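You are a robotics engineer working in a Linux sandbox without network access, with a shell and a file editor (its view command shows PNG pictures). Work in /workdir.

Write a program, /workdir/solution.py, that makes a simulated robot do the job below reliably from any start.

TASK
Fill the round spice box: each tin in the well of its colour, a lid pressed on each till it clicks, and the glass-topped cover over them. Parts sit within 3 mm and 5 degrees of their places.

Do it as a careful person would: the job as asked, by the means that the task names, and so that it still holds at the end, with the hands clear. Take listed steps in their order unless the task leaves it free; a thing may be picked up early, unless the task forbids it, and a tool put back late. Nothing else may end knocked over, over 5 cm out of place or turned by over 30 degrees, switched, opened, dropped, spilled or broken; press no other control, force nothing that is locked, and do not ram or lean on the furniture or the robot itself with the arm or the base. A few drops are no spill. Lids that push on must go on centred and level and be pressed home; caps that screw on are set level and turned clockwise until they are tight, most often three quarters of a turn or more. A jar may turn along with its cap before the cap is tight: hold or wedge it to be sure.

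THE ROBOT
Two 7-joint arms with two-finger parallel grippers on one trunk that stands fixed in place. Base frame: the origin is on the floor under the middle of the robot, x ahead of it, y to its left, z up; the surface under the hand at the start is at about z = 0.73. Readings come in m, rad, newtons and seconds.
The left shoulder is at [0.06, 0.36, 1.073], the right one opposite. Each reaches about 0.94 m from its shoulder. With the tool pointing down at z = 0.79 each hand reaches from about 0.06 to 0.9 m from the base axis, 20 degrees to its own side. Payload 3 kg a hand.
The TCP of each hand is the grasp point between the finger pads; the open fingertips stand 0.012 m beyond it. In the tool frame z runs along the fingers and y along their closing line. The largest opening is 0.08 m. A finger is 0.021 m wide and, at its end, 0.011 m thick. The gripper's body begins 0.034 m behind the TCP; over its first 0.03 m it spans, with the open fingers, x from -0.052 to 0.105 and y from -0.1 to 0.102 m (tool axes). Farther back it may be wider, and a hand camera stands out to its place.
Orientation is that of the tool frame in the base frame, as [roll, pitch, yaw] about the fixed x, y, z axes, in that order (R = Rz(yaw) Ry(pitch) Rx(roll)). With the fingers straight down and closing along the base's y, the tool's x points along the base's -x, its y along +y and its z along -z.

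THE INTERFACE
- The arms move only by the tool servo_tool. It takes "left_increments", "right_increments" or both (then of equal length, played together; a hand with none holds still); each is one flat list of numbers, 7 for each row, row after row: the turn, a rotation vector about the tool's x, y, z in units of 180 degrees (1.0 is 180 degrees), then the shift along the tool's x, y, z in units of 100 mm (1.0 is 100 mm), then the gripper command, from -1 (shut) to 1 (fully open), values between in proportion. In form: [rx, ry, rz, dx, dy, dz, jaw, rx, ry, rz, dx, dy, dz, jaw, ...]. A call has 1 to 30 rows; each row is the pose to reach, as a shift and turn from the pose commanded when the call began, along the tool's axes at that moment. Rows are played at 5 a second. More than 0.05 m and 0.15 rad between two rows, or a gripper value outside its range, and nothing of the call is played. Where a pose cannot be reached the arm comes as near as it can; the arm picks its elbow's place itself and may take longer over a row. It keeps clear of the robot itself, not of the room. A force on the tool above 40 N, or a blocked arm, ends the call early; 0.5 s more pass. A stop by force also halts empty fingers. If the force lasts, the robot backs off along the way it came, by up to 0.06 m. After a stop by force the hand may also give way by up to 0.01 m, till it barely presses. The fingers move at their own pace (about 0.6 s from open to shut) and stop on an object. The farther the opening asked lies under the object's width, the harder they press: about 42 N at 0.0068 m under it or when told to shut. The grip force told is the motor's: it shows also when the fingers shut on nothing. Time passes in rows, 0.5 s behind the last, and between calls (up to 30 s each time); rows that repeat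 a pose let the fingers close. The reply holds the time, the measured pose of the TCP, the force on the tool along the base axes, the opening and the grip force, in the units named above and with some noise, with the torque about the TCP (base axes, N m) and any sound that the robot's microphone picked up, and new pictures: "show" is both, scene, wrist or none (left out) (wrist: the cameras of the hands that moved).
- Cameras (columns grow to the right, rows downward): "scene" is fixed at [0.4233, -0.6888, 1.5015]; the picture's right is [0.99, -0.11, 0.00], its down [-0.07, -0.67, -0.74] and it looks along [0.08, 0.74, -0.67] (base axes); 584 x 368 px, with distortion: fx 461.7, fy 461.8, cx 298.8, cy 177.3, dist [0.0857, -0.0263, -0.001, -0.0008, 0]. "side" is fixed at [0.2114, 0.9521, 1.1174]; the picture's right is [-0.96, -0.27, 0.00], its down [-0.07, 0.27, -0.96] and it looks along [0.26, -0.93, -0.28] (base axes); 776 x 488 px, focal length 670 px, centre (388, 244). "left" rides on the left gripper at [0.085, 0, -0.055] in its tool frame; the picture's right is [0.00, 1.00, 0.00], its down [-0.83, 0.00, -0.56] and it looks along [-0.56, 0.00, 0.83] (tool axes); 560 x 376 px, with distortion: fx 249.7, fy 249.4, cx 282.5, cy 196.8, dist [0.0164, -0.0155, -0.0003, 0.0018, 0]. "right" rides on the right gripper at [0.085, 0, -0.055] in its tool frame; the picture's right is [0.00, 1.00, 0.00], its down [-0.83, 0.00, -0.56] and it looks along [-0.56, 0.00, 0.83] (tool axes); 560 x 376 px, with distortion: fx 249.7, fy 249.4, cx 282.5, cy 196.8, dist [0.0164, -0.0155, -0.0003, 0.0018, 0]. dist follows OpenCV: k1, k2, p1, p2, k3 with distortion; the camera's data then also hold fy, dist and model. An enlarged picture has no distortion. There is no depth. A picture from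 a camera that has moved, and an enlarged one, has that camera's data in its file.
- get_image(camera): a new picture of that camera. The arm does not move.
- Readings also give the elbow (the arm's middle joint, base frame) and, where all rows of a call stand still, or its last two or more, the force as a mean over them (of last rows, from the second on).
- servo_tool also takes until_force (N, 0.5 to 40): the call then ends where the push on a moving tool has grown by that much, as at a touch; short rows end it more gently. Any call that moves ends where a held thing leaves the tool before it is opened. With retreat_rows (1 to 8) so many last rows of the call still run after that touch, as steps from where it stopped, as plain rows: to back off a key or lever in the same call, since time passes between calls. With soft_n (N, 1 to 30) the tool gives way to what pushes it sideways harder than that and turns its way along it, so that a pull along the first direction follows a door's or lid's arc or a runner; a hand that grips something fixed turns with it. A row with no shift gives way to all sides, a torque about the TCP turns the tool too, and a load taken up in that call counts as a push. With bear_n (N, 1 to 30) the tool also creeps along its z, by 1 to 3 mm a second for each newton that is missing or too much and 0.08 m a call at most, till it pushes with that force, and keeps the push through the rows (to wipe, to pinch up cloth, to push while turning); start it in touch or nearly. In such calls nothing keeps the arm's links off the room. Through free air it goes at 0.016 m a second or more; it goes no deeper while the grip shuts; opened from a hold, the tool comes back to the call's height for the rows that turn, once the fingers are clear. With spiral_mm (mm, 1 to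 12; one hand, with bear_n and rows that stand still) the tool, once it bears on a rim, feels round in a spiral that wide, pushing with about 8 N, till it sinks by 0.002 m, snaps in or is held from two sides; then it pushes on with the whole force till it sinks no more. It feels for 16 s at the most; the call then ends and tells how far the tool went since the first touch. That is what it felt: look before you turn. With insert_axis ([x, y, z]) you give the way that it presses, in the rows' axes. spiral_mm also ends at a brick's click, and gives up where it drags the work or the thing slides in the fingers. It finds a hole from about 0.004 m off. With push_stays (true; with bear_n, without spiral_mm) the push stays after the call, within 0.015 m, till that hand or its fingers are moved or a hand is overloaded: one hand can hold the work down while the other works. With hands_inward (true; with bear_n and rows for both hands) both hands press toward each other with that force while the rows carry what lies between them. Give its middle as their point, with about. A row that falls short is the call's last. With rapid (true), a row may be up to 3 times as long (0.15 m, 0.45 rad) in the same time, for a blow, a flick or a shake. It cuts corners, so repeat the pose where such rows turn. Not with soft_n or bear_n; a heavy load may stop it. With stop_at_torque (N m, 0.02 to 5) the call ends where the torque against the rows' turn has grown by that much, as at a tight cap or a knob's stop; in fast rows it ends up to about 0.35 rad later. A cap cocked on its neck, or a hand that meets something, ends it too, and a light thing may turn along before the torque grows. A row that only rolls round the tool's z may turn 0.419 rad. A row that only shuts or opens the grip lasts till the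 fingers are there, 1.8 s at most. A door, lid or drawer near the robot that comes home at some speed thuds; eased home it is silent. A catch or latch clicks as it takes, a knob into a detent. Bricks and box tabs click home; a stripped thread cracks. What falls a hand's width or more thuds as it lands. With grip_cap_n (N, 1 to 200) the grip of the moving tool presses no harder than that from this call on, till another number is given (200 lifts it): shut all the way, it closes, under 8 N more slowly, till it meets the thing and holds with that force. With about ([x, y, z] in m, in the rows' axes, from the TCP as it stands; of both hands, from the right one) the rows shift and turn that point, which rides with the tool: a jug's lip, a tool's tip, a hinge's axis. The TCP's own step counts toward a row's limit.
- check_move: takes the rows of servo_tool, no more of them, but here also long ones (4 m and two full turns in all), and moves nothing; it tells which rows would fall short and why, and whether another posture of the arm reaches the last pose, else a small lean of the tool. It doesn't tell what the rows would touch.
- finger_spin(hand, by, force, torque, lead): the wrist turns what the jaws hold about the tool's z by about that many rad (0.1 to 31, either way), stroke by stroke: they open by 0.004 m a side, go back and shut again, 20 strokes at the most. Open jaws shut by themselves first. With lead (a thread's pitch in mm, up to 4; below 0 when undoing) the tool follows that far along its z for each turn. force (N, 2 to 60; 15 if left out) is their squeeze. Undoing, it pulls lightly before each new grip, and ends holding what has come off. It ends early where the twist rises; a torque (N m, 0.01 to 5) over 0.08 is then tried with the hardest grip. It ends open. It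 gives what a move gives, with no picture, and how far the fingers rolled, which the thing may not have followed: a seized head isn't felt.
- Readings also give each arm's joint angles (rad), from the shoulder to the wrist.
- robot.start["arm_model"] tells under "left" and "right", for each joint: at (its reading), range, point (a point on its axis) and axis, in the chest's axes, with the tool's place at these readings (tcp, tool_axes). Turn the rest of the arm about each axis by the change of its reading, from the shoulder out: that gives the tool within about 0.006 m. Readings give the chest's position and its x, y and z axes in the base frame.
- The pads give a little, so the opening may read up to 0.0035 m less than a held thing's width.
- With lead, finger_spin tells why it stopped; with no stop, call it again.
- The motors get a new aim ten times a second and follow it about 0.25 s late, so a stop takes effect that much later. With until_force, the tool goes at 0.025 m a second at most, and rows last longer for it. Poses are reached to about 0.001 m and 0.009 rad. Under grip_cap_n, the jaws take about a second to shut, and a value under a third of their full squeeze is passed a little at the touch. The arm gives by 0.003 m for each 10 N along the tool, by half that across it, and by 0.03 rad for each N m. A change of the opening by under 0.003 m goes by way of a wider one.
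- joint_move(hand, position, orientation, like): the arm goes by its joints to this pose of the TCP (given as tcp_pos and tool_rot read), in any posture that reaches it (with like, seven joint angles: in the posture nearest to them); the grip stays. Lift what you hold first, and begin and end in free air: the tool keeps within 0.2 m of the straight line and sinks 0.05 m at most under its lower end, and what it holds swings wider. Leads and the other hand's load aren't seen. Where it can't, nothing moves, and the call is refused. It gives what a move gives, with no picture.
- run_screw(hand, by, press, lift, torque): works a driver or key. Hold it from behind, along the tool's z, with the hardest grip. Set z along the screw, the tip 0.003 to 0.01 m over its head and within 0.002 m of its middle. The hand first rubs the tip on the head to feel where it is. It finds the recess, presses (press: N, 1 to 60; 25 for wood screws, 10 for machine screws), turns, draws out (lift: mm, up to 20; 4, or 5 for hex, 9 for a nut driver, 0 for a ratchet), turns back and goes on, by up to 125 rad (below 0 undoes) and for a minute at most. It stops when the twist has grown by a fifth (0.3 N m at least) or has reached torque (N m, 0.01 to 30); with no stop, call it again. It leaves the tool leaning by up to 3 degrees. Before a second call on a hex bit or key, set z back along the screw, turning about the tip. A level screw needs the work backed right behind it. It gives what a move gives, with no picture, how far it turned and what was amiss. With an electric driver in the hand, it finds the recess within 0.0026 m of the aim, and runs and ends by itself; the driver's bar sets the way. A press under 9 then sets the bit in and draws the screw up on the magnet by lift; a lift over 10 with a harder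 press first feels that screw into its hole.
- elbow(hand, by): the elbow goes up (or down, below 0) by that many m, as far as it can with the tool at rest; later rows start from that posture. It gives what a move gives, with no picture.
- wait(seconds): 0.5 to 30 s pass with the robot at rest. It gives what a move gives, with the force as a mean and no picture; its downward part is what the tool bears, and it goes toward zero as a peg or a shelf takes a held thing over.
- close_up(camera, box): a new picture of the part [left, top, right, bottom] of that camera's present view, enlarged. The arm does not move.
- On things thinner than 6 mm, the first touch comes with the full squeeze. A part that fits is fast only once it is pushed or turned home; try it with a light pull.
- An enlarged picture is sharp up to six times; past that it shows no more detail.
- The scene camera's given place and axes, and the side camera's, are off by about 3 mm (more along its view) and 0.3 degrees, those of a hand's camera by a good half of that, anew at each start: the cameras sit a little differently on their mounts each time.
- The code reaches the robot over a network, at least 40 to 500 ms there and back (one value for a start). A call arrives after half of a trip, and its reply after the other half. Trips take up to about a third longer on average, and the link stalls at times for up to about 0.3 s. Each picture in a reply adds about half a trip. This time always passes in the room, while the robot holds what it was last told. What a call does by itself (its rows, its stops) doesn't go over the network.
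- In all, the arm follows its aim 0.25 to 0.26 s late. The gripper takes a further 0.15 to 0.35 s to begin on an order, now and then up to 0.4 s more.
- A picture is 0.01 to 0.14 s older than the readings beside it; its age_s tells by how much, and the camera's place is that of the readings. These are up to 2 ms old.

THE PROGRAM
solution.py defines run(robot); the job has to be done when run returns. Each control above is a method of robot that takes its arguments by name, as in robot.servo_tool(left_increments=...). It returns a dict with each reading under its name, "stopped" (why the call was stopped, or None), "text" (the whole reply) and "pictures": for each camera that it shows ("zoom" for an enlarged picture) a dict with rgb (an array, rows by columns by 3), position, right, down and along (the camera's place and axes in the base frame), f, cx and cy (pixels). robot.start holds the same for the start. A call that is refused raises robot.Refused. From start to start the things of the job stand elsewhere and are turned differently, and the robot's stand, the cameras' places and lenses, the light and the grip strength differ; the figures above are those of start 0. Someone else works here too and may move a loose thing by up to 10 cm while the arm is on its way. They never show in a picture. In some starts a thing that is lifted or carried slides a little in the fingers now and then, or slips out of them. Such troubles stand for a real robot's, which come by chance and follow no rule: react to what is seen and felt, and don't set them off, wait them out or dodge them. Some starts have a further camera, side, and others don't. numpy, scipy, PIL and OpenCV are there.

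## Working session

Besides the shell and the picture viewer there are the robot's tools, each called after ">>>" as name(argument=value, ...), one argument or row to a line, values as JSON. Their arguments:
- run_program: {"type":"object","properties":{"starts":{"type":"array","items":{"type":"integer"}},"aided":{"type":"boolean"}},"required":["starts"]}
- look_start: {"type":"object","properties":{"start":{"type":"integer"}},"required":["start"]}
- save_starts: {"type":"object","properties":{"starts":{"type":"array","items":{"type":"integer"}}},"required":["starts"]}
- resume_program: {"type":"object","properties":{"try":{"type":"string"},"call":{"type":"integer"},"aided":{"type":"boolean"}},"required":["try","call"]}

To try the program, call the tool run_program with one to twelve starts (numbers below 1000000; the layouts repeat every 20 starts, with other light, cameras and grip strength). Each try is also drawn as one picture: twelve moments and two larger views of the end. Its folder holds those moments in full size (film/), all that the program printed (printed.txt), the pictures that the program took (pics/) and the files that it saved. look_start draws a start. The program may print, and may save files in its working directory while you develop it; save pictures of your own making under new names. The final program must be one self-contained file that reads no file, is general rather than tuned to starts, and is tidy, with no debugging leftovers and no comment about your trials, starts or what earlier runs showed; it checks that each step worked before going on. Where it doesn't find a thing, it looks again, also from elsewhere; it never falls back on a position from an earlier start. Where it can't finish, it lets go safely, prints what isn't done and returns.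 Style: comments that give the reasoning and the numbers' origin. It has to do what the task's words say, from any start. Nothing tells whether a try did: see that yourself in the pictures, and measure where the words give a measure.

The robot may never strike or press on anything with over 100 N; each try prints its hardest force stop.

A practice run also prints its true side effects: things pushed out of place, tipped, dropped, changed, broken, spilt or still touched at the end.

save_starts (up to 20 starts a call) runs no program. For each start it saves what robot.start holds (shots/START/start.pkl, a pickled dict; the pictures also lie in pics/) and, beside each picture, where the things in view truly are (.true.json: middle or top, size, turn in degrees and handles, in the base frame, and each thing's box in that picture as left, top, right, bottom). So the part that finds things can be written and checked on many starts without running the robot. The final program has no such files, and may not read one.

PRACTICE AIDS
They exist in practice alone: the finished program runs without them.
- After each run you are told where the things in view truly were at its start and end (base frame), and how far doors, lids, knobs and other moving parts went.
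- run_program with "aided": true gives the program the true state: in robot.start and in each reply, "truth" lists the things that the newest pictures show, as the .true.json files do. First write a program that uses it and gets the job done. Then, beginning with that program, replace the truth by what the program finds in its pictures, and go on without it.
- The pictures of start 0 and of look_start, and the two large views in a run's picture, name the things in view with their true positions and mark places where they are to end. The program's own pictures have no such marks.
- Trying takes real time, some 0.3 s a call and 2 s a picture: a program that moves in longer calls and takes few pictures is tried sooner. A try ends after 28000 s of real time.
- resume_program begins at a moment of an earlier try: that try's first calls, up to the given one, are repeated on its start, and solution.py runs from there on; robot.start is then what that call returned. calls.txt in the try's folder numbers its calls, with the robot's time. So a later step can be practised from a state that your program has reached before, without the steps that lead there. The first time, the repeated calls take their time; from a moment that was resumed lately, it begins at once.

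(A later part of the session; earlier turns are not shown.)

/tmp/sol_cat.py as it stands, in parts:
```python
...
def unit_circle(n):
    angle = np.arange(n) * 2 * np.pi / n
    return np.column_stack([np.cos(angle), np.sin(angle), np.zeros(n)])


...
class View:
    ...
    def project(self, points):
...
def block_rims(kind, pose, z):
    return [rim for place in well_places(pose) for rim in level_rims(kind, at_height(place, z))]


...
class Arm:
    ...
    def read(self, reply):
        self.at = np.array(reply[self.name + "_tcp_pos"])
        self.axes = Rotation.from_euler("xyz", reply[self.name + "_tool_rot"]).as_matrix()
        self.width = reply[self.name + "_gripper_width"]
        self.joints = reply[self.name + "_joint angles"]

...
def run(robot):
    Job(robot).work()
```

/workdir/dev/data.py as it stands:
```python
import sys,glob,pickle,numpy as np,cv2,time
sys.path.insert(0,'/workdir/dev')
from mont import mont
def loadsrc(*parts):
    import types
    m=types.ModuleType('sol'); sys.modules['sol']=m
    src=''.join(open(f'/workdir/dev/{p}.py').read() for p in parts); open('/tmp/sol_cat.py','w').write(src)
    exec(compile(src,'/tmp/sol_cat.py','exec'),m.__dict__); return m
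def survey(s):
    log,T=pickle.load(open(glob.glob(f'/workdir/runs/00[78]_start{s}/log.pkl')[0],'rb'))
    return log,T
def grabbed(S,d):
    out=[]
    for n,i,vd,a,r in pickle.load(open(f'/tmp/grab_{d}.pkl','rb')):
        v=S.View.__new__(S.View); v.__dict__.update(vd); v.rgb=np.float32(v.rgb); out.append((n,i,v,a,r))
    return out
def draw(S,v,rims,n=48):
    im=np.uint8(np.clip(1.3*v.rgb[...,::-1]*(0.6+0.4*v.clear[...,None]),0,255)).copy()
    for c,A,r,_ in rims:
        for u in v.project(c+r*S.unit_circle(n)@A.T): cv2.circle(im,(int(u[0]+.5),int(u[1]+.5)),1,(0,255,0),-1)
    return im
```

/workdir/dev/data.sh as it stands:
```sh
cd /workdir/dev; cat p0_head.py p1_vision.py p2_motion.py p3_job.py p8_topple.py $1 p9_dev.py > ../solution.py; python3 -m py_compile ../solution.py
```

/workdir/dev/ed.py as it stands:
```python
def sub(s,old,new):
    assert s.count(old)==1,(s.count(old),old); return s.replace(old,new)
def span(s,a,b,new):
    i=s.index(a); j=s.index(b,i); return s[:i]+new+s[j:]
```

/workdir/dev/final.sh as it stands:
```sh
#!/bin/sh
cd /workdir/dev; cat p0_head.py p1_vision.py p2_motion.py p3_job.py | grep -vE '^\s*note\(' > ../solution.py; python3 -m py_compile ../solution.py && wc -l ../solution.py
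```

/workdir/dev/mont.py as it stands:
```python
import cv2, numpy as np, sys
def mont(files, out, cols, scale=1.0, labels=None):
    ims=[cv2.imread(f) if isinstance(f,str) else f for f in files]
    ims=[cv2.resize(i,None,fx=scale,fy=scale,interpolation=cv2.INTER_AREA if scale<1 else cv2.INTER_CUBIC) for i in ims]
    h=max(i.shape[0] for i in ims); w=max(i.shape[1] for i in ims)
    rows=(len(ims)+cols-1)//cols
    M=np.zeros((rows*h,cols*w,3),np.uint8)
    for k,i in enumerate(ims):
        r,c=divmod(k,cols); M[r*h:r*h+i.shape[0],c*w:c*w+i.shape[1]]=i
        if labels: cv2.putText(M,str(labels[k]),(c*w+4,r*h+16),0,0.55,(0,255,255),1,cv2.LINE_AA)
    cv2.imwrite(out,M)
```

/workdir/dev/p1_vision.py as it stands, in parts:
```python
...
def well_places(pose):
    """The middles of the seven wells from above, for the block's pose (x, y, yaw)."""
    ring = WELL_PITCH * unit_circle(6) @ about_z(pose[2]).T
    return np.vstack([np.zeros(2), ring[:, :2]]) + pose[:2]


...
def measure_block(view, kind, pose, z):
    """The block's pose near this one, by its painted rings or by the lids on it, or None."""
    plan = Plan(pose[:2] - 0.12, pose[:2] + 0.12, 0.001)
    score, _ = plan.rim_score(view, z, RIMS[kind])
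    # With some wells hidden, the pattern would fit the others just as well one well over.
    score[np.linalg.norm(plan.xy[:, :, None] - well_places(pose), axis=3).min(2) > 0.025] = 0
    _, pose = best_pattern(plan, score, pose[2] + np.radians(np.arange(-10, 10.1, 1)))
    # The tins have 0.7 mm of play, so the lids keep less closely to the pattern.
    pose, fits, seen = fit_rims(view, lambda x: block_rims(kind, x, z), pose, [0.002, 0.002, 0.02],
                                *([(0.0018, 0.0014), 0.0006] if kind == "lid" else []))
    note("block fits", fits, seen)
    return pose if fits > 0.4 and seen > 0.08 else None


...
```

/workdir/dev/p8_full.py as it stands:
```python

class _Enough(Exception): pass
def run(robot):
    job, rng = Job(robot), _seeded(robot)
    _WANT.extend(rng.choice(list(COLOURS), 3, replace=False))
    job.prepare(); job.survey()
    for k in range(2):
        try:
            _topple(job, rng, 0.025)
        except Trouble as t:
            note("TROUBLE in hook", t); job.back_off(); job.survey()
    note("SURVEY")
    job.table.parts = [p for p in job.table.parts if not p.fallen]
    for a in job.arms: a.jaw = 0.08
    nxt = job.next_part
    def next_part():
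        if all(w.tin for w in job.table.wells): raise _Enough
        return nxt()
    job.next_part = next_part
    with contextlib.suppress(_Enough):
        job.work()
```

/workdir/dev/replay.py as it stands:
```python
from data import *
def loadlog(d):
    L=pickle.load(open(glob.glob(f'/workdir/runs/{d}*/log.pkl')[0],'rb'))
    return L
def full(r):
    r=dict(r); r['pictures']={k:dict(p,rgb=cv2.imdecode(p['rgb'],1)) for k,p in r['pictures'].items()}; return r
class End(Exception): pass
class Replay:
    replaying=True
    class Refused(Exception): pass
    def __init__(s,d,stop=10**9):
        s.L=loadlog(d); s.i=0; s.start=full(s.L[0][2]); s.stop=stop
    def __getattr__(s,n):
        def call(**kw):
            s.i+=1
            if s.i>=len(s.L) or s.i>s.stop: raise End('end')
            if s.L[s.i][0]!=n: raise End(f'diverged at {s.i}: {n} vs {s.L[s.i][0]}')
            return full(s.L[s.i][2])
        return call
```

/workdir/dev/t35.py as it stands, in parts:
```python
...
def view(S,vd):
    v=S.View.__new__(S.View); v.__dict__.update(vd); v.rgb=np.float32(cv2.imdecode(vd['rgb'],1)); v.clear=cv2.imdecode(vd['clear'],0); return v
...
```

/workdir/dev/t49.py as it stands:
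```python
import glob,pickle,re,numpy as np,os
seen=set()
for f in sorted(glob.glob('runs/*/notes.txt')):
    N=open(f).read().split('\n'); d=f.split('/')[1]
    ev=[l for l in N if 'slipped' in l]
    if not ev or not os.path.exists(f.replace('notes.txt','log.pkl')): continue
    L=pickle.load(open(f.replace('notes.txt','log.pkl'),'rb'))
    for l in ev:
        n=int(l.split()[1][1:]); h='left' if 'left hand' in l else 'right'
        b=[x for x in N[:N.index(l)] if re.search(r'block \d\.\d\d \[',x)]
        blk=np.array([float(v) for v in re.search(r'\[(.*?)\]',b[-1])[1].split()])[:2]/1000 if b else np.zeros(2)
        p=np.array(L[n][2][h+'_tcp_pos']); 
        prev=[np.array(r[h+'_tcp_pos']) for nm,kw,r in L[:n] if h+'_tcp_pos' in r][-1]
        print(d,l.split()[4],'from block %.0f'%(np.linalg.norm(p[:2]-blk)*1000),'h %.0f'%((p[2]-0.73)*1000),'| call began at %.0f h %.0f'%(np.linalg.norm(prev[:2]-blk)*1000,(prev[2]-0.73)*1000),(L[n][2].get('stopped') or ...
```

```bash
cd /workdir && grep -E "TROUBLE|grip |block|stand" runs/032_start35/notes.txt | cut -c1-150 | tail -42; echo; grep -h "block fits" runs/03[12]*/notes.txt | awk '{print $5, $6}' | sort -n | head -30 | tr '\n' ';'; echo;  grep -h "block fits" runs/01[6-9]*/notes.txt runs/02[246]*/notes.txt | awk '{print $5, $6}' | sort -n | head -20 | tr '\n' ';'; for s in 34 36; do grep -E "TROUBLE|grip |fallen|stood|stand" runs/032_start$s/notes.txt | cut -c1-150 | grep -B5 -A3 TROUBLE; done
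```

```text
232 #119 grip tin green [0.461 0.240] left [0.000 0.000] 15.54 0
245 #127 block fits 0.62 0.73
245 #127 block [0.13 -0.32 1.10]
258 #135 grip tin blue [0.513 0.284] left [0.000 0.000] 27.00 0
271 #143 block fits 0.80 0.64
271 #143 block [-0.49 -0.22 -1.83]
284 #151 grip tin yellow [0.380 0.356] left [0.00 -2.86] 29.13 0.66
299 #159 block fits 0.78 0.49
299 #159 block [-0.06 0.52 0.56]
312 #167 grip tin red [0.620 0.345] left [0.000 0.000] 17.33 0
327 #175 block fits 0.68 0.49
327 #175 block [0.35 0.08 2.69]
339 #183 grip tin purple [0.785 0.311] left [-75.00 20.05] 7.95 0
354 #190 stand down [731.10 325.78] [-75.00 19.77] False
365 #196 grip tin purple [0.732 0.326] left [-60.00 0.00] 10.86 0
385 #205 block fits 0.86 0.39
385 #205 block [0.53 -0.49 -0.67]
397 #213 grip tin white [0.369 0.236] left [0.000 0.000] 20.64 0.61
420 #223 block fits 0.75 0.40
420 #223 block [-0.63 -0.21 -0.55]
433 #231 grip tin black [0.587 0.194] left [35.00 -45.84] 6.34 0
444 #238 stand down [566.44 196.57] [-80.21 37.24] False
459 #244 grip tin black [0.567 0.192] left [0.000 0.000] 14.46 0
479 #252 TROUBLE the tin slipped out of the left hand
507 #275 block 0.75 [467.00 71.00 550.38] turn [3.16 4.80 5.03 5.21 4.63 4.71] tins [0.82 0.78 0.79 0.73 0.21 0.72 0.62] lids [0.36 0.42 0.33 0.37 -0.
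519 #277 grip tin black [0.571 0.210] left [0.000 0.000] 17.00 0
532 #285 block fits 0.57 0.37
532 #285 TROUBLE the place for a tin is no longer where it was
535 #287 stand down [567.02 206.11] [0.00 0.99] False
573 #313 block 0.75 [466.00 71.00 550.38] turn [3.34 4.47 4.64 4.98 4.54 4.81] tins [0.78 0.76 0.82 0.78 0.23 0.69 0.60] lids [0.41 0.46 0.41 0.55 -0.
573 #314 grip tin black [0.567 0.206] left [0.000 0.000] 17.00 0
599 #324 block fits 0.57 0.37
599 #324 TROUBLE the place for a tin is no longer where it was
600 #326 stand down [565.41 207.12] [0.00 -0.12] False
638 #352 block 0.70 [466.50 71.00 550.38] turn [2.98 4.73 4.95 5.17 4.61 4.82] tins [0.73 0.78 0.75 0.67 0.18 0.64 0.58] lids [0.40 0.44 0.34 0.41 -0.
638 #353 grip tin black [0.567 0.207] left [0.000 0.000] 17.00 0
660 #359 TROUBLE the tin slipped out of the left hand
690 #383 block 0.71 [467.00 71.00 550.38] turn [2.96 4.68 4.99 5.38 4.75 4.81] tins [0.76 0.78 0.78 0.70 0.18 0.62 0.57] lids [0.29 0.40 0.31 0.33 -0.
702 #385 grip tin black [0.566 0.174] left [10.00 0.00] 7.96 0
716 #393 block fits 0.52 0.37
716 #393 TROUBLE the place for a tin is no longer where it was
717 #395 stand down [566.31 192.15] [10.00 -0.12] False

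0.52 0.37;0.57 0.37;0.57 0.37;0.57 0.71;0.58 0.55;0.59 0.73;0.60 0.55;0.61 0.74;0.62 0.73;0.64 0.46;0.64 0.58;0.65 0.54;0.66 0.45;0.67 0.51;0.68 0.34;0.68 0.43;0.68 0.49;0.68 0.70;0.70 0.34;0.70 0.43;0.71 0.33;0.71 0.50;0.71 0.51;0.72 0.54;0.73 0.41;0.73 0.64;0.74 0.44;0.74 0.62;0.75 0.40;0.75 0.41;
0.55 0.55;0.55 0.72;0.57 0.74;0.59 0.43;0.59 0.48;0.60 0.48;0.60 0.53;0.61 0.64;0.63 0.44;0.64 0.55;0.64 0.55;0.65 0.53;0.65 0.55;0.65 0.64;0.67 0.47;0.67 0.53;0.68 0.50;0.68 0.52;0.68 0.53;0.68 0.73;248 #132 grip tin red [0.684 0.330] left [0.000 0.000] 15.57 0
275 #148 grip tin black [0.597 0.341] left [0.000 0.000] 27.86 0
303 #164 grip tin white [0.411 0.248] left [0.000 0.000] 18.21 0.06
328 #180 grip tin yellow [0.662 0.194] left [-45.00 -34.38] 5.98 0
330 #182 fallen 0.82 [645.50 208.57] -42.00
335 #184 TROUBLE the hand touched something beside a tin
363 #206 fallen 0.55 [646.48 210.00] -45.00
363 #206 fallen 0.66 [453.55 340.98] 40.00
363 #207 grip tin yellow [0.470 0.355] left [40.00 -45.84] 50.00 0
--
442 #239 grip tin purple [0.662 0.194] left [-45.00 -22.92] 7.43 0
444 #241 fallen 0.79 [645.05 209.52] -42.00
452 #246 stand down [632.46 214.31] [-80.21 37.24] False
462 #249   stood True -1.61
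465 #252 grip tin purple [0.630 0.224] left [0.000 0.000] 19.08 0
479 #256 TROUBLE a tin is no longer where it was seen
506 #279 grip tin purple [0.626 0.237] left [0.000 0.000] 21.49 0
134 #86 grip tin blue [0.505 0.143] left [15.00 31.51] 1.20 0
202 #122 fallen 0.69 [537.86 99.36] 25.00
202 #122 fallen 0.66 [552.86 -51.57] -5.00
225 #124 grip tin green [0.412 0.176] left [-25.00 0.00] 12.04 0
254 #140 grip tin yellow [0.321 0.240] left [-10.00 -11.46] 19.84 0.69
257 #142 TROUBLE a tin is no longer where it was seen
289 #164 fallen 0.69 [537.95 97.86] 25.00
289 #164 fallen 0.64 [553.76 -51.57] -5.00
310 #166 grip tin yellow [0.315 0.144] left [0.000 0.000] 34.48 0.59
```

```bash
cd /workdir/dev && cat > t52.py <<'E'
# replay a topple practice try, and keep every call of measure_block
from replay import *
S=loadsrc('p0_head','p1_vision','p2_motion','p3_job',*(['p8_topple','p8_full'] if len(sys.argv)<3 else [])); S.note=lambda *a:None
d=sys.argv[1]; R=Replay(d); out=[]
mb=S.measure_block
def keep(view,kind,pose,z):
    r=mb(view,kind,pose.copy(),z); vd=dict(view.__dict__); vd['rgb']=np.uint8(vd['rgb'])
    out.append(('measure_block',R.i,vd,(kind,pose.copy(),z),r)); print(R.i,None if r is None else np.round((r-pose)*1000,1)); return r
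S.measure_block=keep
try: S.run(R)
except End as e: print(e,R.i)
pickle.dump(out,open(f'/tmp/grab_{d}.pkl','wb'))
E
time python3 t52.py 032_start35 && python3 - <<'E'
from data import *
S=loadsrc('p0_head','p1_vision','p2_motion','p3_job'); S.note=lambda *a:None
G=grabbed(S,'032_start35'); ims=[]
for n,i,v,(kind,pose,z),r in G[-4:]:
    im=draw(S,v,S.block_rims(kind,pose,z))
    if r is not None:
        for c,A,rr,_ in S.block_rims(kind,r,z):
            for u in v.project(c+rr*S.unit_circle(48)): cv2.circle(im,(int(u[0]+.5),int(u[1]+.5)),1,(0,0,255),-1)
    ims.append(cv2.resize(im,(640,430)))
cv2.imwrite('/tmp/m.png',np.vstack([np.hstack(ims[:2]),np.hstack(ims[2:])]))
E
```

```text
127 [ 0.1 -0.3  1.1]
143 [-0.5 -0.2 -1.8]
159 [-0.1  0.5  0.6]
175 [0.3 0.1 2.7]
205 [ 0.5 -0.5 -0.7]
223 [-0.6 -0.2 -0.5]
Looking again: the tin slipped out of the left hand
285 [-58.1 -35.9   0.6]
Looking again: the place for a tin is no longer where it was
324 [-57.4 -36.    1.7]
Looking again: the place for a tin is no longer where it was
Looking again: the tin slipped out of the left hand
393 [-58.3 -35.9   1.5]
Looking again: the place for a tin is no longer where it was
Not done: the black tin, the lid of the green tin, the lid of the blue tin, the lid of the white tin, the lid of the purple tin, the lid of the black tin, the lid of the red tin, the lid of the yellow tin, the cover
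real	1m39.257s
user	1m37.511s
sys	0m4.642s
```

View /tmp/m.png

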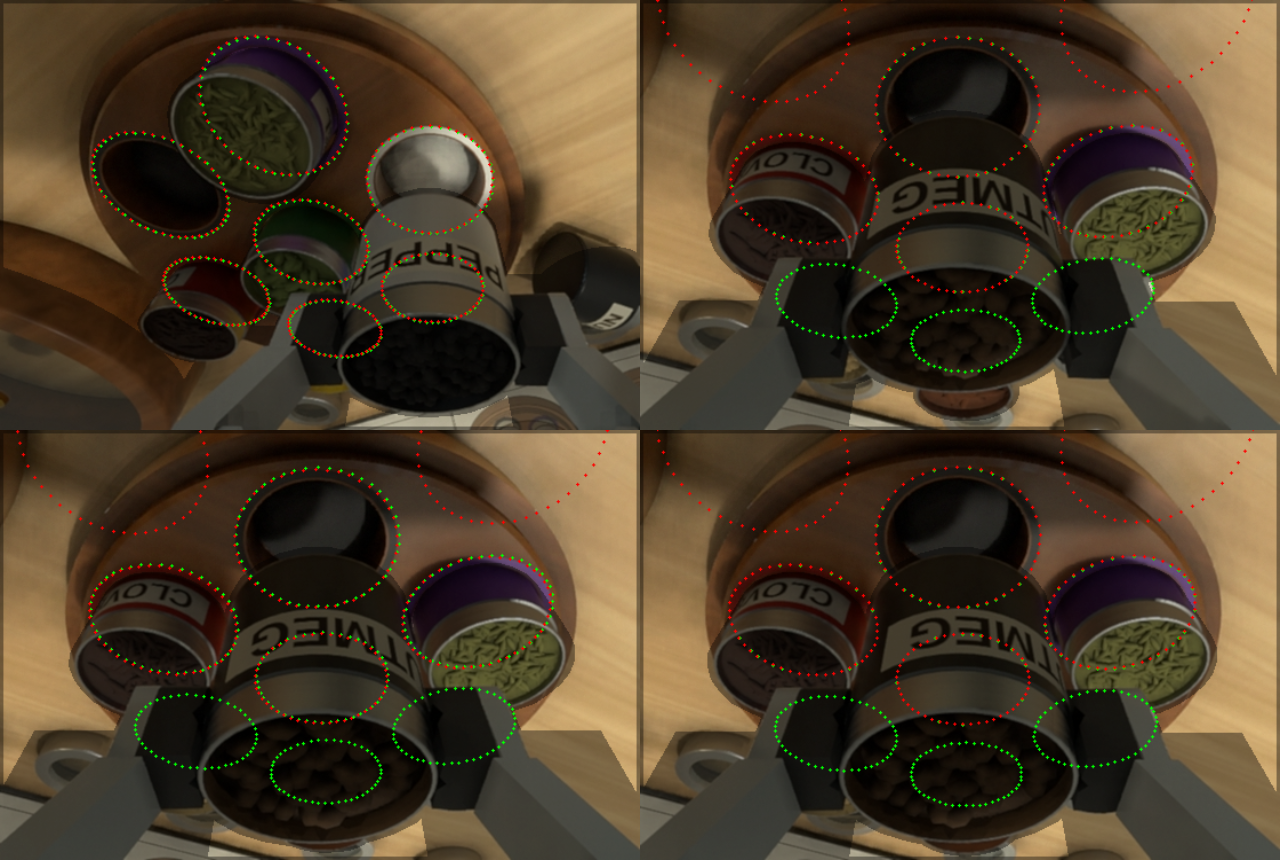

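```bash
cd /workdir/dev && python3 - <<'E'
from ed import *
s=open('p1_vision.py').read()
s=sub(s,"well_places(pose), axis=3).min(2) > 0.025] = 0","well_places(pose), axis=3).min(2) > 0.025] = -1")
open('p1_vision.py','w').write(s)
from data import *
S=loadsrc('p0_head','p1_vision','p2_motion','p3_job'); S.note=lambda *a:None
for n,i,v,(kind,pose,z),r in grabbed(S,'032_start35'):
    q=S.measure_block(v,kind,pose,z); print(i,np.round((q-pose)*1000,1))
    # and if the map were off
    for off in ((0.004,0,0),(0.012,0.008,0.05),(0.04,0.02,0.1)):
        q=S.measure_block(v,kind,pose+off,z); print('    ',off,None if q is None else np.round((q-pose)*1000,1))
E
cd .. && sh dev/data.sh p8_full.py
```

```text
127 [ 0.1 -0.3  1.1]
     (0.004, 0, 0) [ 0.1 -0.3  1.1]
     (0.012, 0.008, 0.05) [ 0.1 -0.3  1.1]
     (0.04, 0.02, 0.1) None
143 [-0.5 -0.2 -1.8]
     (0.004, 0, 0) [-0.5 -0.2 -1.8]
     (0.012, 0.008, 0.05) [-0.5 -0.2 -1.8]
     (0.04, 0.02, 0.1) None
159 [-0.1  0.5  0.6]
     (0.004, 0, 0) [-0.1  0.5  0.6]
     (0.012, 0.008, 0.05) [-0.1  0.5  0.6]
     (0.04, 0.02, 0.1) None
175 [0.3 0.1 2.7]
     (0.004, 0, 0) [0.3 0.1 2.7]
     (0.012, 0.008, 0.05) [0.3 0.1 2.7]
     (0.04, 0.02, 0.1) None
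205 [ 0.5 -0.5 -0.7]
     (0.004, 0, 0) [ 0.5 -0.5 -0.7]
     (0.012, 0.008, 0.05) [ 0.5 -0.5 -0.7]
     (0.04, 0.02, 0.1) None
223 [-0.6 -0.2 -0.5]
     (0.004, 0, 0) [-0.6 -0.2 -0.5]
     (0.012, 0.008, 0.05) [-0.6 -0.2 -0.6]
     (0.04, 0.02, 0.1) None
285 [ 0.1 -0.1  1. ]
     (0.004, 0, 0) [ 0.1 -0.1  1. ]
     (0.012, 0.008, 0.05) [ 0.1 -0.1  1. ]
     (0.04, 0.02, 0.1) None
324 [ 0.8 -0.2  1.8]
     (0.004, 0, 0) [ 0.8 -0.2  1.8]
     (0.012, 0.008, 0.05) [ 0.8 -0.2  1.8]
     (0.04, 0.02, 0.1) None
393 [-0.2 -0.1  1.6]
     (0.004, 0, 0) [-0.2 -0.1  1.6]
     (0.012, 0.008, 0.05) [-0.2 -0.1  1.6]
     (0.04, 0.02, 0.1) None
```

>>> run_program(
  starts=[35,39,40,41,42,43],
  aided=true,
)

```text
start 35: the program ran to its end; ended at 499 s after 256 calls; force stops 0; side effects: none; picture: runs/033_start35/film.png
truly, at the start (base frame, m): round spice block middle [0.467, 0.071, 0.745], turned -89.0 degrees; green cardamom tin middle [0.46, 0.24, 0.752], turned 80.0 degrees; red cloves tin middle [0.619, 0.345, 0.752], turned -82.0 degrees; yellow ginger tin middle [0.38, 0.355, 0.752], turned -131.0 degrees; blue cinnamon tin middle [0.54, 0.256, 0.752], turned -172.0 degrees; white pepper tin middle [0.369, 0.236, 0.752], turned -86.0 degrees; purple fennel tin middle [0.782, 0.311, 0.752], turned 102.0 degrees; black nutmeg tin middle [0.518, 0.341, 0.752], turned -60.0 degrees; glass-topped cover middle [0.454, -0.171, 0.768], turned -89.0 degrees; window lid middle [0.622, 0.272, 0.736], turned 73.0 degrees; window lid middle [0.625, 0.178, 0.736], turned 73.0 degrees; window lid middle [0.626, 0.08, 0.736], turned 102.0 degrees; window lid middle [0.622, 0.002, 0.736], turned 98.0 degrees; window lid middle [0.628, -0.072,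 0.736], turned 81.0 degrees; window lid middle [0.625, -0.178, 0.736], turned -36.0 degrees; window lid middle [0.762, -0.258, 0.736], turned 25.0 degrees
truly, at the end (base frame, m): round spice block middle [0.467, 0.071, 0.745], turned -89.0 degrees; green cardamom tin middle [0.467, 0.071, 0.764], turned 80.0 degrees; red cloves tin middle [0.47, 0.003, 0.764], turned -42.0 degrees; yellow ginger tin middle [0.526, 0.039, 0.764], turned -131.0 degrees; blue cinnamon tin middle [0.525, 0.106, 0.764], turned 132.0 degrees; white pepper tin middle [0.465, 0.139, 0.764], turned -45.0 degrees; purple fennel tin middle [0.407, 0.104, 0.764], turned 102.0 degrees; black nutmeg tin middle [0.409, 0.035, 0.764], turned -78.0 degrees; glass-topped cover middle [0.454, -0.171, 0.768], turned -89.0 degrees; window lid middle [0.622, 0.272, 0.736], turned 73.0 degrees; window lid middle [0.625, 0.178, 0.736], turned 73.0 degrees; window lid middle [0.626, 0.08, 0.736], turned 102.0 degrees; window lid middle [0.622, 0.002, 0.736], turned 98.0 degrees; window lid middle [0.628, -0.072, 0.736], turned 81.0 degrees; window lid middle [0.625, -0.178, 0.736], turned -36.0 degrees; orange napkin middle [0.426, -0.445, 0.755]
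troubles 0 calls 257 pictures 60 real 402s cpu 55s

start 39: the program ran to its end; ended at 461 s after 240 calls; force stops 0; side effects: none; picture: runs/033_start39/film.png
truly, at the start (base frame, m): round spice block middle [0.441, -0.076, 0.745], turned -90.0 degrees; green cardamom tin middle [0.446, 0.088, 0.752], turned -122.0 degrees; red cloves tin middle [0.593, 0.182, 0.752], turned -154.0 degrees; yellow ginger tin middle [0.382, 0.189, 0.752], turned -77.0 degrees; blue cinnamon tin middle [0.544, 0.087, 0.752], turned -78.0 degrees; white pepper tin middle [0.365, 0.095, 0.752], turned 135.0 degrees; purple fennel tin middle [0.489, 0.188, 0.752], turned -176.0 degrees; black nutmeg tin middle [0.738, 0.144, 0.752], turned -29.0 degrees; glass-topped cover middle [0.444, -0.319, 0.768], turned -97.0 degrees; window lid middle [0.622, 0.089, 0.736], turned 97.0 degrees; window lid middle [0.618, 0.01, 0.736], turned 88.0 degrees; window lid middle [0.596, -0.093, 0.736], turned 105.0 degrees; window lid middle [0.624, -0.165, 0.736], turned 0.0 degrees; window lid middle [0.631, -0.271, 0.736], turned -65.0 degrees; window lid middle [0.732, -0.391, 0.736], turned 41.0 degrees; window lid middle [0.626, -0.419, 0.736], turned 62.0 degrees
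truly, at the end (base frame, m): round spice block middle [0.441, -0.076, 0.745], turned -90.0 degrees; green cardamom tin middle [0.442, -0.076, 0.764], turned -118.0 degrees; red cloves tin middle [0.441, -0.143, 0.764], turned -119.0 degrees; yellow ginger tin middle [0.5, -0.109, 0.764], turned -113.0 degrees; blue cinnamon tin middle [0.501, -0.041, 0.764], turned -78.0 degrees; white pepper tin middle [0.44, -0.008, 0.764], turned 100.0 degrees; purple fennel tin middle [0.382, -0.042, 0.764], turned 152.0 degrees; black nutmeg tin middle [0.382, -0.11, 0.764], turned 24.0 degrees; glass-topped cover middle [0.444, -0.319, 0.768], turned -97.0 degrees; window lid middle [0.622, 0.089, 0.736], turned 97.0 degrees; window lid middle [0.618, 0.01, 0.736], turned 88.0 degrees; window lid middle [0.596, -0.093, 0.736], turned 105.0 degrees; window lid middle [0.624, -0.165, 0.736], turned 0.0 degrees; window lid middle [0.631, -0.271, 0.736], turned -65.0 degrees; window lid middle [0.732, -0.391, 0.736], turned 41.0 degrees; window lid middle [0.626, -0.419, 0.736], turned 62.0 degrees
troubles 1 calls 241 pictures 67 real 362s cpu 57s

start 40: the program ran to its end; ended at 548 s after 276 calls; force stops 0; side effects: none; picture: runs/033_start40/film.png
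truly, at the start (base frame, m): round spice block middle [0.453, 0.077, 0.745], turned -86.0 degrees; green cardamom tin middle [0.443, 0.251, 0.752], turned -119.0 degrees; red cloves tin middle [0.712, 0.35, 0.752], turned -90.0 degrees; yellow ginger tin middle [0.378, 0.341, 0.752], turned -121.0 degrees; blue cinnamon tin middle [0.539, 0.274, 0.752], turned -157.0 degrees; white pepper tin middle [0.353, 0.245, 0.752], turned 54.0 degrees; purple fennel tin middle [0.455, 0.328, 0.752], turned -72.0 degrees; black nutmeg tin middle [0.539, 0.359, 0.752], turned 20.0 degrees; glass-topped cover middle [0.429, -0.168, 0.768], turned -94.0 degrees; window lid middle [0.635, 0.271, 0.736], turned 105.0 degrees; window lid middle [0.623, 0.18, 0.736], turned 126.0 degrees; window lid middle [0.635, 0.365, 0.736], turned -9.0 degrees; window lid middle [0.641, 0.016, 0.736], turned 103.0 degrees; window lid middle [0.613, -0.062, 0.736], turned 96.0 degrees; window lid middle [0.752, -0.253, 0.736], turned -86.0 degrees; window lid middle [0.669, -0.213, 0.736], turned 12.0 degrees
truly, at the end (base frame, m): round spice block middle [0.453, 0.077, 0.745], turned -86.0 degrees; green cardamom tin middle [0.453, 0.078, 0.764], turned -119.0 degrees; red cloves tin middle [0.459, 0.01, 0.764], turned -100.0 degrees; yellow ginger tin middle [0.514, 0.048, 0.764], turned -29.0 degrees; blue cinnamon tin middle [0.509, 0.116, 0.764], turned -177.0 degrees; white pepper tin middle [0.447, 0.146, 0.764], turned 94.0 degrees; purple fennel tin middle [0.391, 0.107, 0.764], turned -102.0 degrees; black nutmeg tin middle [0.396, 0.039, 0.764], turned 20.0 degrees; glass-topped cover middle [0.429, -0.168, 0.768], turned -94.0 degrees; window lid middle [0.635, 0.271,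 0.736], turned 105.0 degrees; window lid middle [0.629, 0.178, 0.736], turned 126.0 degrees; window lid middle [0.635, 0.365, 0.736], turned -9.0 degrees; window lid middle [0.641, 0.016, 0.736], turned 103.0 degrees; window lid middle [0.613, -0.062, 0.736], turned 96.0 degrees; window lid middle [0.752, -0.253, 0.736], turned -86.0 degrees; window lid middle [0.669, -0.213, 0.736], turned 12.0 degrees
Looking again: the tin slipped out of the left hand
troubles 1 calls 277 pictures 70 real 444s cpu 65s

start 41: the program ran to its end; ended at 422 s after 224 calls; force stops 0; side effects: none; picture: runs/033_start41/film.png
truly, at the start (base frame, m): round spice block middle [0.465, -0.014, 0.745], turned -94.0 degrees; green cardamom tin middle [0.456, 0.15, 0.752], turned -125.0 degrees; red cloves tin middle [0.61, 0.242, 0.752], turned 26.0 degrees; yellow ginger tin middle [0.364, 0.264, 0.752], turned -171.0 degrees; blue cinnamon tin middle [0.532, 0.153, 0.752], turned -75.0 degrees; white pepper tin middle [0.358, 0.186, 0.752], turned -53.0 degrees; purple fennel tin middle [0.453, 0.241, 0.752], turned -66.0 degrees; black nutmeg tin middle [0.532, 0.261, 0.752], turned 52.0 degrees; glass-topped cover middle [0.433, -0.287, 0.768], turned -113.0 degrees; window lid middle [0.616, 0.145, 0.736], turned -98.0 degrees; window lid middle [0.645, 0.07, 0.736], turned 168.0 degrees; window lid middle [0.652, -0.011, 0.736], turned 77.0 degrees; window lid middle [0.636, -0.101, 0.736], turned 79.0 degrees; window lid middle [0.626, -0.181, 0.736], turned 95.0 degrees; window lid middle [0.621, -0.257, 0.736], turned 99.0 degrees; window lid middle [0.642, -0.337, 0.736], turned 40.0 degrees
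truly, at the end (base frame, m): round spice block middle [0.465, -0.014, 0.745], turned -94.0 degrees; green cardamom tin middle [0.466, -0.014, 0.764], turned 134.0 degrees; red cloves tin middle [0.46, -0.082, 0.764], turned 26.0 degrees; yellow ginger tin middle [0.522, -0.052, 0.764], turned -176.0 degrees; blue cinnamon tin middle [0.527, 0.015, 0.764], turned -75.0 degrees; white pepper tin middle [0.47, 0.054, 0.764], turned -53.0 degrees; purple fennel tin middle [0.409, 0.025, 0.764], turned -30.0 degrees; black nutmeg tin middle [0.404, -0.044, 0.764], turned 52.0 degrees; glass-topped cover middle [0.433, -0.287, 0.768], turned -113.0 degrees; window lid middle [0.616, 0.145, 0.736], turned -98.0 degrees; window lid middle [0.646, 0.071, 0.736], turned 168.0 degrees; window lid middle [0.652, -0.011, 0.736], turned 77.0 degrees; window lid middle [0.636, -0.101, 0.736], turned 79.0 degrees; window lid middle [0.626, -0.181, 0.736], turned 95.0 degrees; window lid middle [0.621, -0.257, 0.736], turned 99.0 degrees; window lid middle [0.642, -0.337, 0.736], turned 40.0 degrees
troubles 0 calls 225 pictures 58 real 367s cpu 52s

start 42: the program ran to its end; ended at 544 s after 274 calls; force stops 0; side effects: none; picture: runs/033_start42/film.png
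truly, at the start (base frame, m): round spice block middle [0.451, 0.079, 0.745], turned -93.0 degrees; green cardamom tin middle [0.458, 0.245, 0.752], turned -120.0 degrees; red cloves tin middle [0.73, 0.364, 0.752], turned 63.0 degrees; yellow ginger tin middle [0.361, 0.35, 0.752], turned -131.0 degrees; blue cinnamon tin middle [0.544, 0.24, 0.752], turned -74.0 degrees; white pepper tin middle [0.377, 0.256, 0.752], turned -88.0 degrees; purple fennel tin middle [0.459, 0.331, 0.752], turned 169.0 degrees; black nutmeg tin middle [0.572, 0.313, 0.752], turned 102.0 degrees; glass-topped cover middle [0.469, -0.157, 0.768], turned -89.0 degrees; window lid middle [0.626, 0.239, 0.736], turned 75.0 degrees; window lid middle [0.618, 0.16, 0.736], turned 104.0 degrees; window lid middle [0.621, 0.078, 0.736], turned 89.0 degrees; window lid middle [0.63, 0.007, 0.736], turned 90.0 degrees; window lid middle [0.626, -0.082, 0.736], turned 92.0 degrees; window lid middle [0.628, -0.204, 0.736], turned 97.0 degrees; window lid middle [0.733, -0.229, 0.736], turned 136.0 degrees
truly, at the end (base frame, m): round spice block middle [0.451, 0.079, 0.745], turned -93.0 degrees; green cardamom tin middle [0.451, 0.078, 0.764], turned -115.0 degrees; red cloves tin middle [0.447, 0.011, 0.764], turned 134.0 degrees; yellow ginger tin middle [0.507, 0.042, 0.764], turned -171.0 degrees; blue cinnamon tin middle [0.512, 0.109, 0.764], turned -75.0 degrees; white pepper tin middle [0.454, 0.147, 0.764], turned 167.0 degrees; purple fennel tin middle [0.394, 0.117, 0.764], turned 169.0 degrees; black nutmeg tin middle [0.39, 0.049, 0.764], turned 58.0 degrees; glass-topped cover middle [0.469, -0.157, 0.768], turned -89.0 degrees; window lid middle [0.626, 0.239, 0.736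], turned 75.0 degrees; window lid middle [0.618, 0.16, 0.736], turned 104.0 degrees; window lid middle [0.621, 0.078, 0.736], turned 89.0 degrees; window lid middle [0.63, 0.007, 0.736], turned 90.0 degrees; window lid middle [0.626, -0.082, 0.736], turned 92.0 degrees; window lid middle [0.628, -0.204, 0.736], turned 97.0 degrees; window lid middle [0.733, -0.229, 0.736], turned 136.0 degrees
Looking again: the tin slipped out of the left hand
troubles 1 calls 275 pictures 71 real 416s cpu 63s

start 43: the program ran to its end; ended at 796 s after 396 calls; force stops 0; side effects: none; picture: runs/033_start43/film.png
truly, at the start (base frame, m): round spice block middle [0.388, 0.035, 0.745], turned -84.0 degrees; green cardamom tin middle [0.407, 0.236, 0.752], turned -116.0 degrees; red cloves tin middle [0.644, 0.275, 0.752], turned -10.0 degrees; yellow ginger tin middle [0.319, 0.289, 0.752], turned -113.0 degrees; blue cinnamon tin middle [0.493, 0.197, 0.752], turned -87.0 degrees; white pepper tin middle [0.309, 0.199, 0.752], turned -65.0 degrees; purple fennel tin middle [0.403, 0.308, 0.752], turned -89.0 degrees; black nutmeg tin middle [0.518, 0.275, 0.752], turned -65.0 degrees; glass-topped cover middle [0.402, -0.223, 0.768], turned -86.0 degrees; window lid middle [0.585, 0.193, 0.736], turned 102.0 degrees; window lid middle [0.556, 0.111, 0.736], turned 88.0 degrees; window lid middle [0.587, 0.041, 0.736], turned 94.0 degrees; window lid middle [0.555, -0.034, 0.736], turned 100.0 degrees; window lid middle [0.581, -0.299, 0.736], turned -116.0 degrees; window lid middle [0.576, -0.143, 0.736], turned 95.0 degrees; window lid middle [0.685, -0.284, 0.736], turned 49.0 degrees
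truly, at the end (base frame, m): round spice block middle [0.388, 0.035, 0.745], turned -84.0 degrees; green cardamom tin middle [0.388, 0.035, 0.764], turned -115.0 degrees; red cloves tin middle [0.395, -0.033, 0.764], turned 56.0 degrees; yellow ginger tin middle [0.45, 0.007, 0.764], turned -115.0 degrees; blue cinnamon tin middle [0.443, 0.074, 0.764], turned -144.0 degrees; white pepper tin middle [0.382, 0.103, 0.764], turned -168.0 degrees; purple fennel tin middle [0.327, 0.064, 0.764], turned -119.0 degrees; black nutmeg tin middle [0.333, -0.005, 0.764], turned -60.0 degrees; glass-topped cover middle [0.402, -0.223, 0.768], turned -86.0 degrees; window lid middle [0.585, 0.193, 0.736], turned 102.0 degrees; window lid middle [0.556, 0.111, 0.736], turned 88.0 degrees; window lid middle [0.587, 0.041, 0.736], turned 93.0 degrees; window lid middle [0.555, -0.034, 0.736], turned 100.0 degrees; window lid middle [0.581, -0.299, 0.736], turned -116.0 degrees; window lid middle [0.576, -0.143, 0.736], turned 95.0 degrees; window lid middle [0.685, -0.284, 0.736], turned 49.0 degrees
Looking again: the tin slipped out of the left hand
Looking again: a tin is no longer where it was seen
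Looking again: the tin slipped out of the left hand
Looking again: the tin slipped out of the left hand
Looking again: the tin slipped out of the left hand
troubles 5 calls 397 pictures 116 real 653s cpu 142s
```

```bash
cd /workdir; mkdir -p dev/old8 && cp dev/p[0-3]_*.py dev/old8/; sed -i 's/h=.left. if .left hand. in l else .right./h="left" if "left hand" in l else "right"/; s/l.split()\[4\]/l.split("the ")[1].split()[0]/' dev/t49.py; python3 dev/t49.py | tail -16; python3 - <<'E'
import glob,re
# final-build tries: the call before each slip, from calls.txt
print(open('runs/027_start173/calls.txt').read()[:600])
E
```

```text
018_start99 tin from block 271 h 108 | call began at 270 h 38 stopped in row 5 (left hand): the held thing left the tool; the comman
019_start101 tin from block 254 h 108 | call began at 255 h 38 stopped in row 5 (left hand): the held thing left the tool; the comman
022_start129 cover from block 254 h 143 | call began at 255 h 70 
024_start141 cover from block 278 h 154 | call began at 277 h 80 stopped in row 5 (right hand): the held thing left the tool; the comma
024_start142 cover from block 236 h 141 | call began at 238 h 82 stopped in row 4 (right hand): the held thing left the tool; the comma
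031_start25 tin from block 209 h 113 | call began at 208 h 44 stopped in row 5 (left hand): the held thing left the tool; the comman
031_start30 tin from block 242 h 99 | call began at 243 h 31 stopped in row 5 (left hand): the held thing left the tool; the comman
032_start35 tin from block 198 h 113 | call began at 199 h 42 stopped in row 5 (left hand): the held thing left the tool; the comman
032_start35 tin from block 154 h 109 | call began at 154 h 39 stopped in row 5 (left hand): the held thing left the tool; the comman
032_start35 tin from block 168 h 110 | call began at 168 h 40 stopped in row 5 (left hand): the held thing left the tool; the comman
033_start40 tin from block 184 h 102 | call began at 183 h 32 stopped in row 5 (left hand): the held thing left the tool; the comman
033_start42 tin from block 165 h 108 | call began at 166 h 39 stopped in row 5 (left hand): the held thing left the tool; the comman
033_start43 tin from block 202 h 108 | call began at 201 h 39 stopped in row 5 (left hand): the held thing left the tool; the comman
033_start43 tin from block 272 h 107 | call began at 272 h 38 stopped in row 5 (left hand): the held thing left the tool; the comman
033_start43 tin from block 205 h 109 | call began at 206 h 39 stopped in row 5 (left hand): the held thing left the tool; the comman
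033_start43 tin from block 189 h 105 | call began at 189 h 37 stopped in row 5 (left hand): the held thing left the tool; the comman
1 1.2 s servo_tool
2 2.5 s servo_tool
3 5.7 s servo_tool
4 7.9 s servo_tool
5 7.9 s get_image
6 9.9 s servo_tool
7 10.0 s get_image
8 13.4 s servo_tool
9 15.8 s servo_tool
10 15.8 s get_image
11 17.8 s servo_tool
12 17.9 s get_image
13 21.6 s servo_tool
14 21.6 s close_up
15 24.9 s servo_tool
16 25.0 s close_up
17 30.1 s servo_tool
18 30.1 s close_up
19 34.6 s servo_tool
20 38.4 s servo_tool
21 38.4 s close_up
22 41.8 s servo_tool
23 41.9 s close_up
24 47.1 s servo_tool
25 47.2 s close_up
26 50.9 s servo_tool
27 51.0 s get_image
28 52.6 s servo_tool
29 52.6 s get_image
30 55.2 s servo_tool
31 
```

```bash
cd /workdir && sh dev/final.sh && awk 'length>110{print FILENAME": "FNR}' solution.py; grep -nE "note\(|pickle|open\(|truth" solution.py; python3 -m pyflakes solution.py 2>&1 | head; cp solution.py dev/final_v4.py; diff dev/final_v3.py solution.py | grep -c '^[<>]'; cat > dev/check.py <<'E'
# judge tries from the reply text saved on stdin
E
```

```text
1565 ../solution.py
python3.13: No module named pyflakes
316
```

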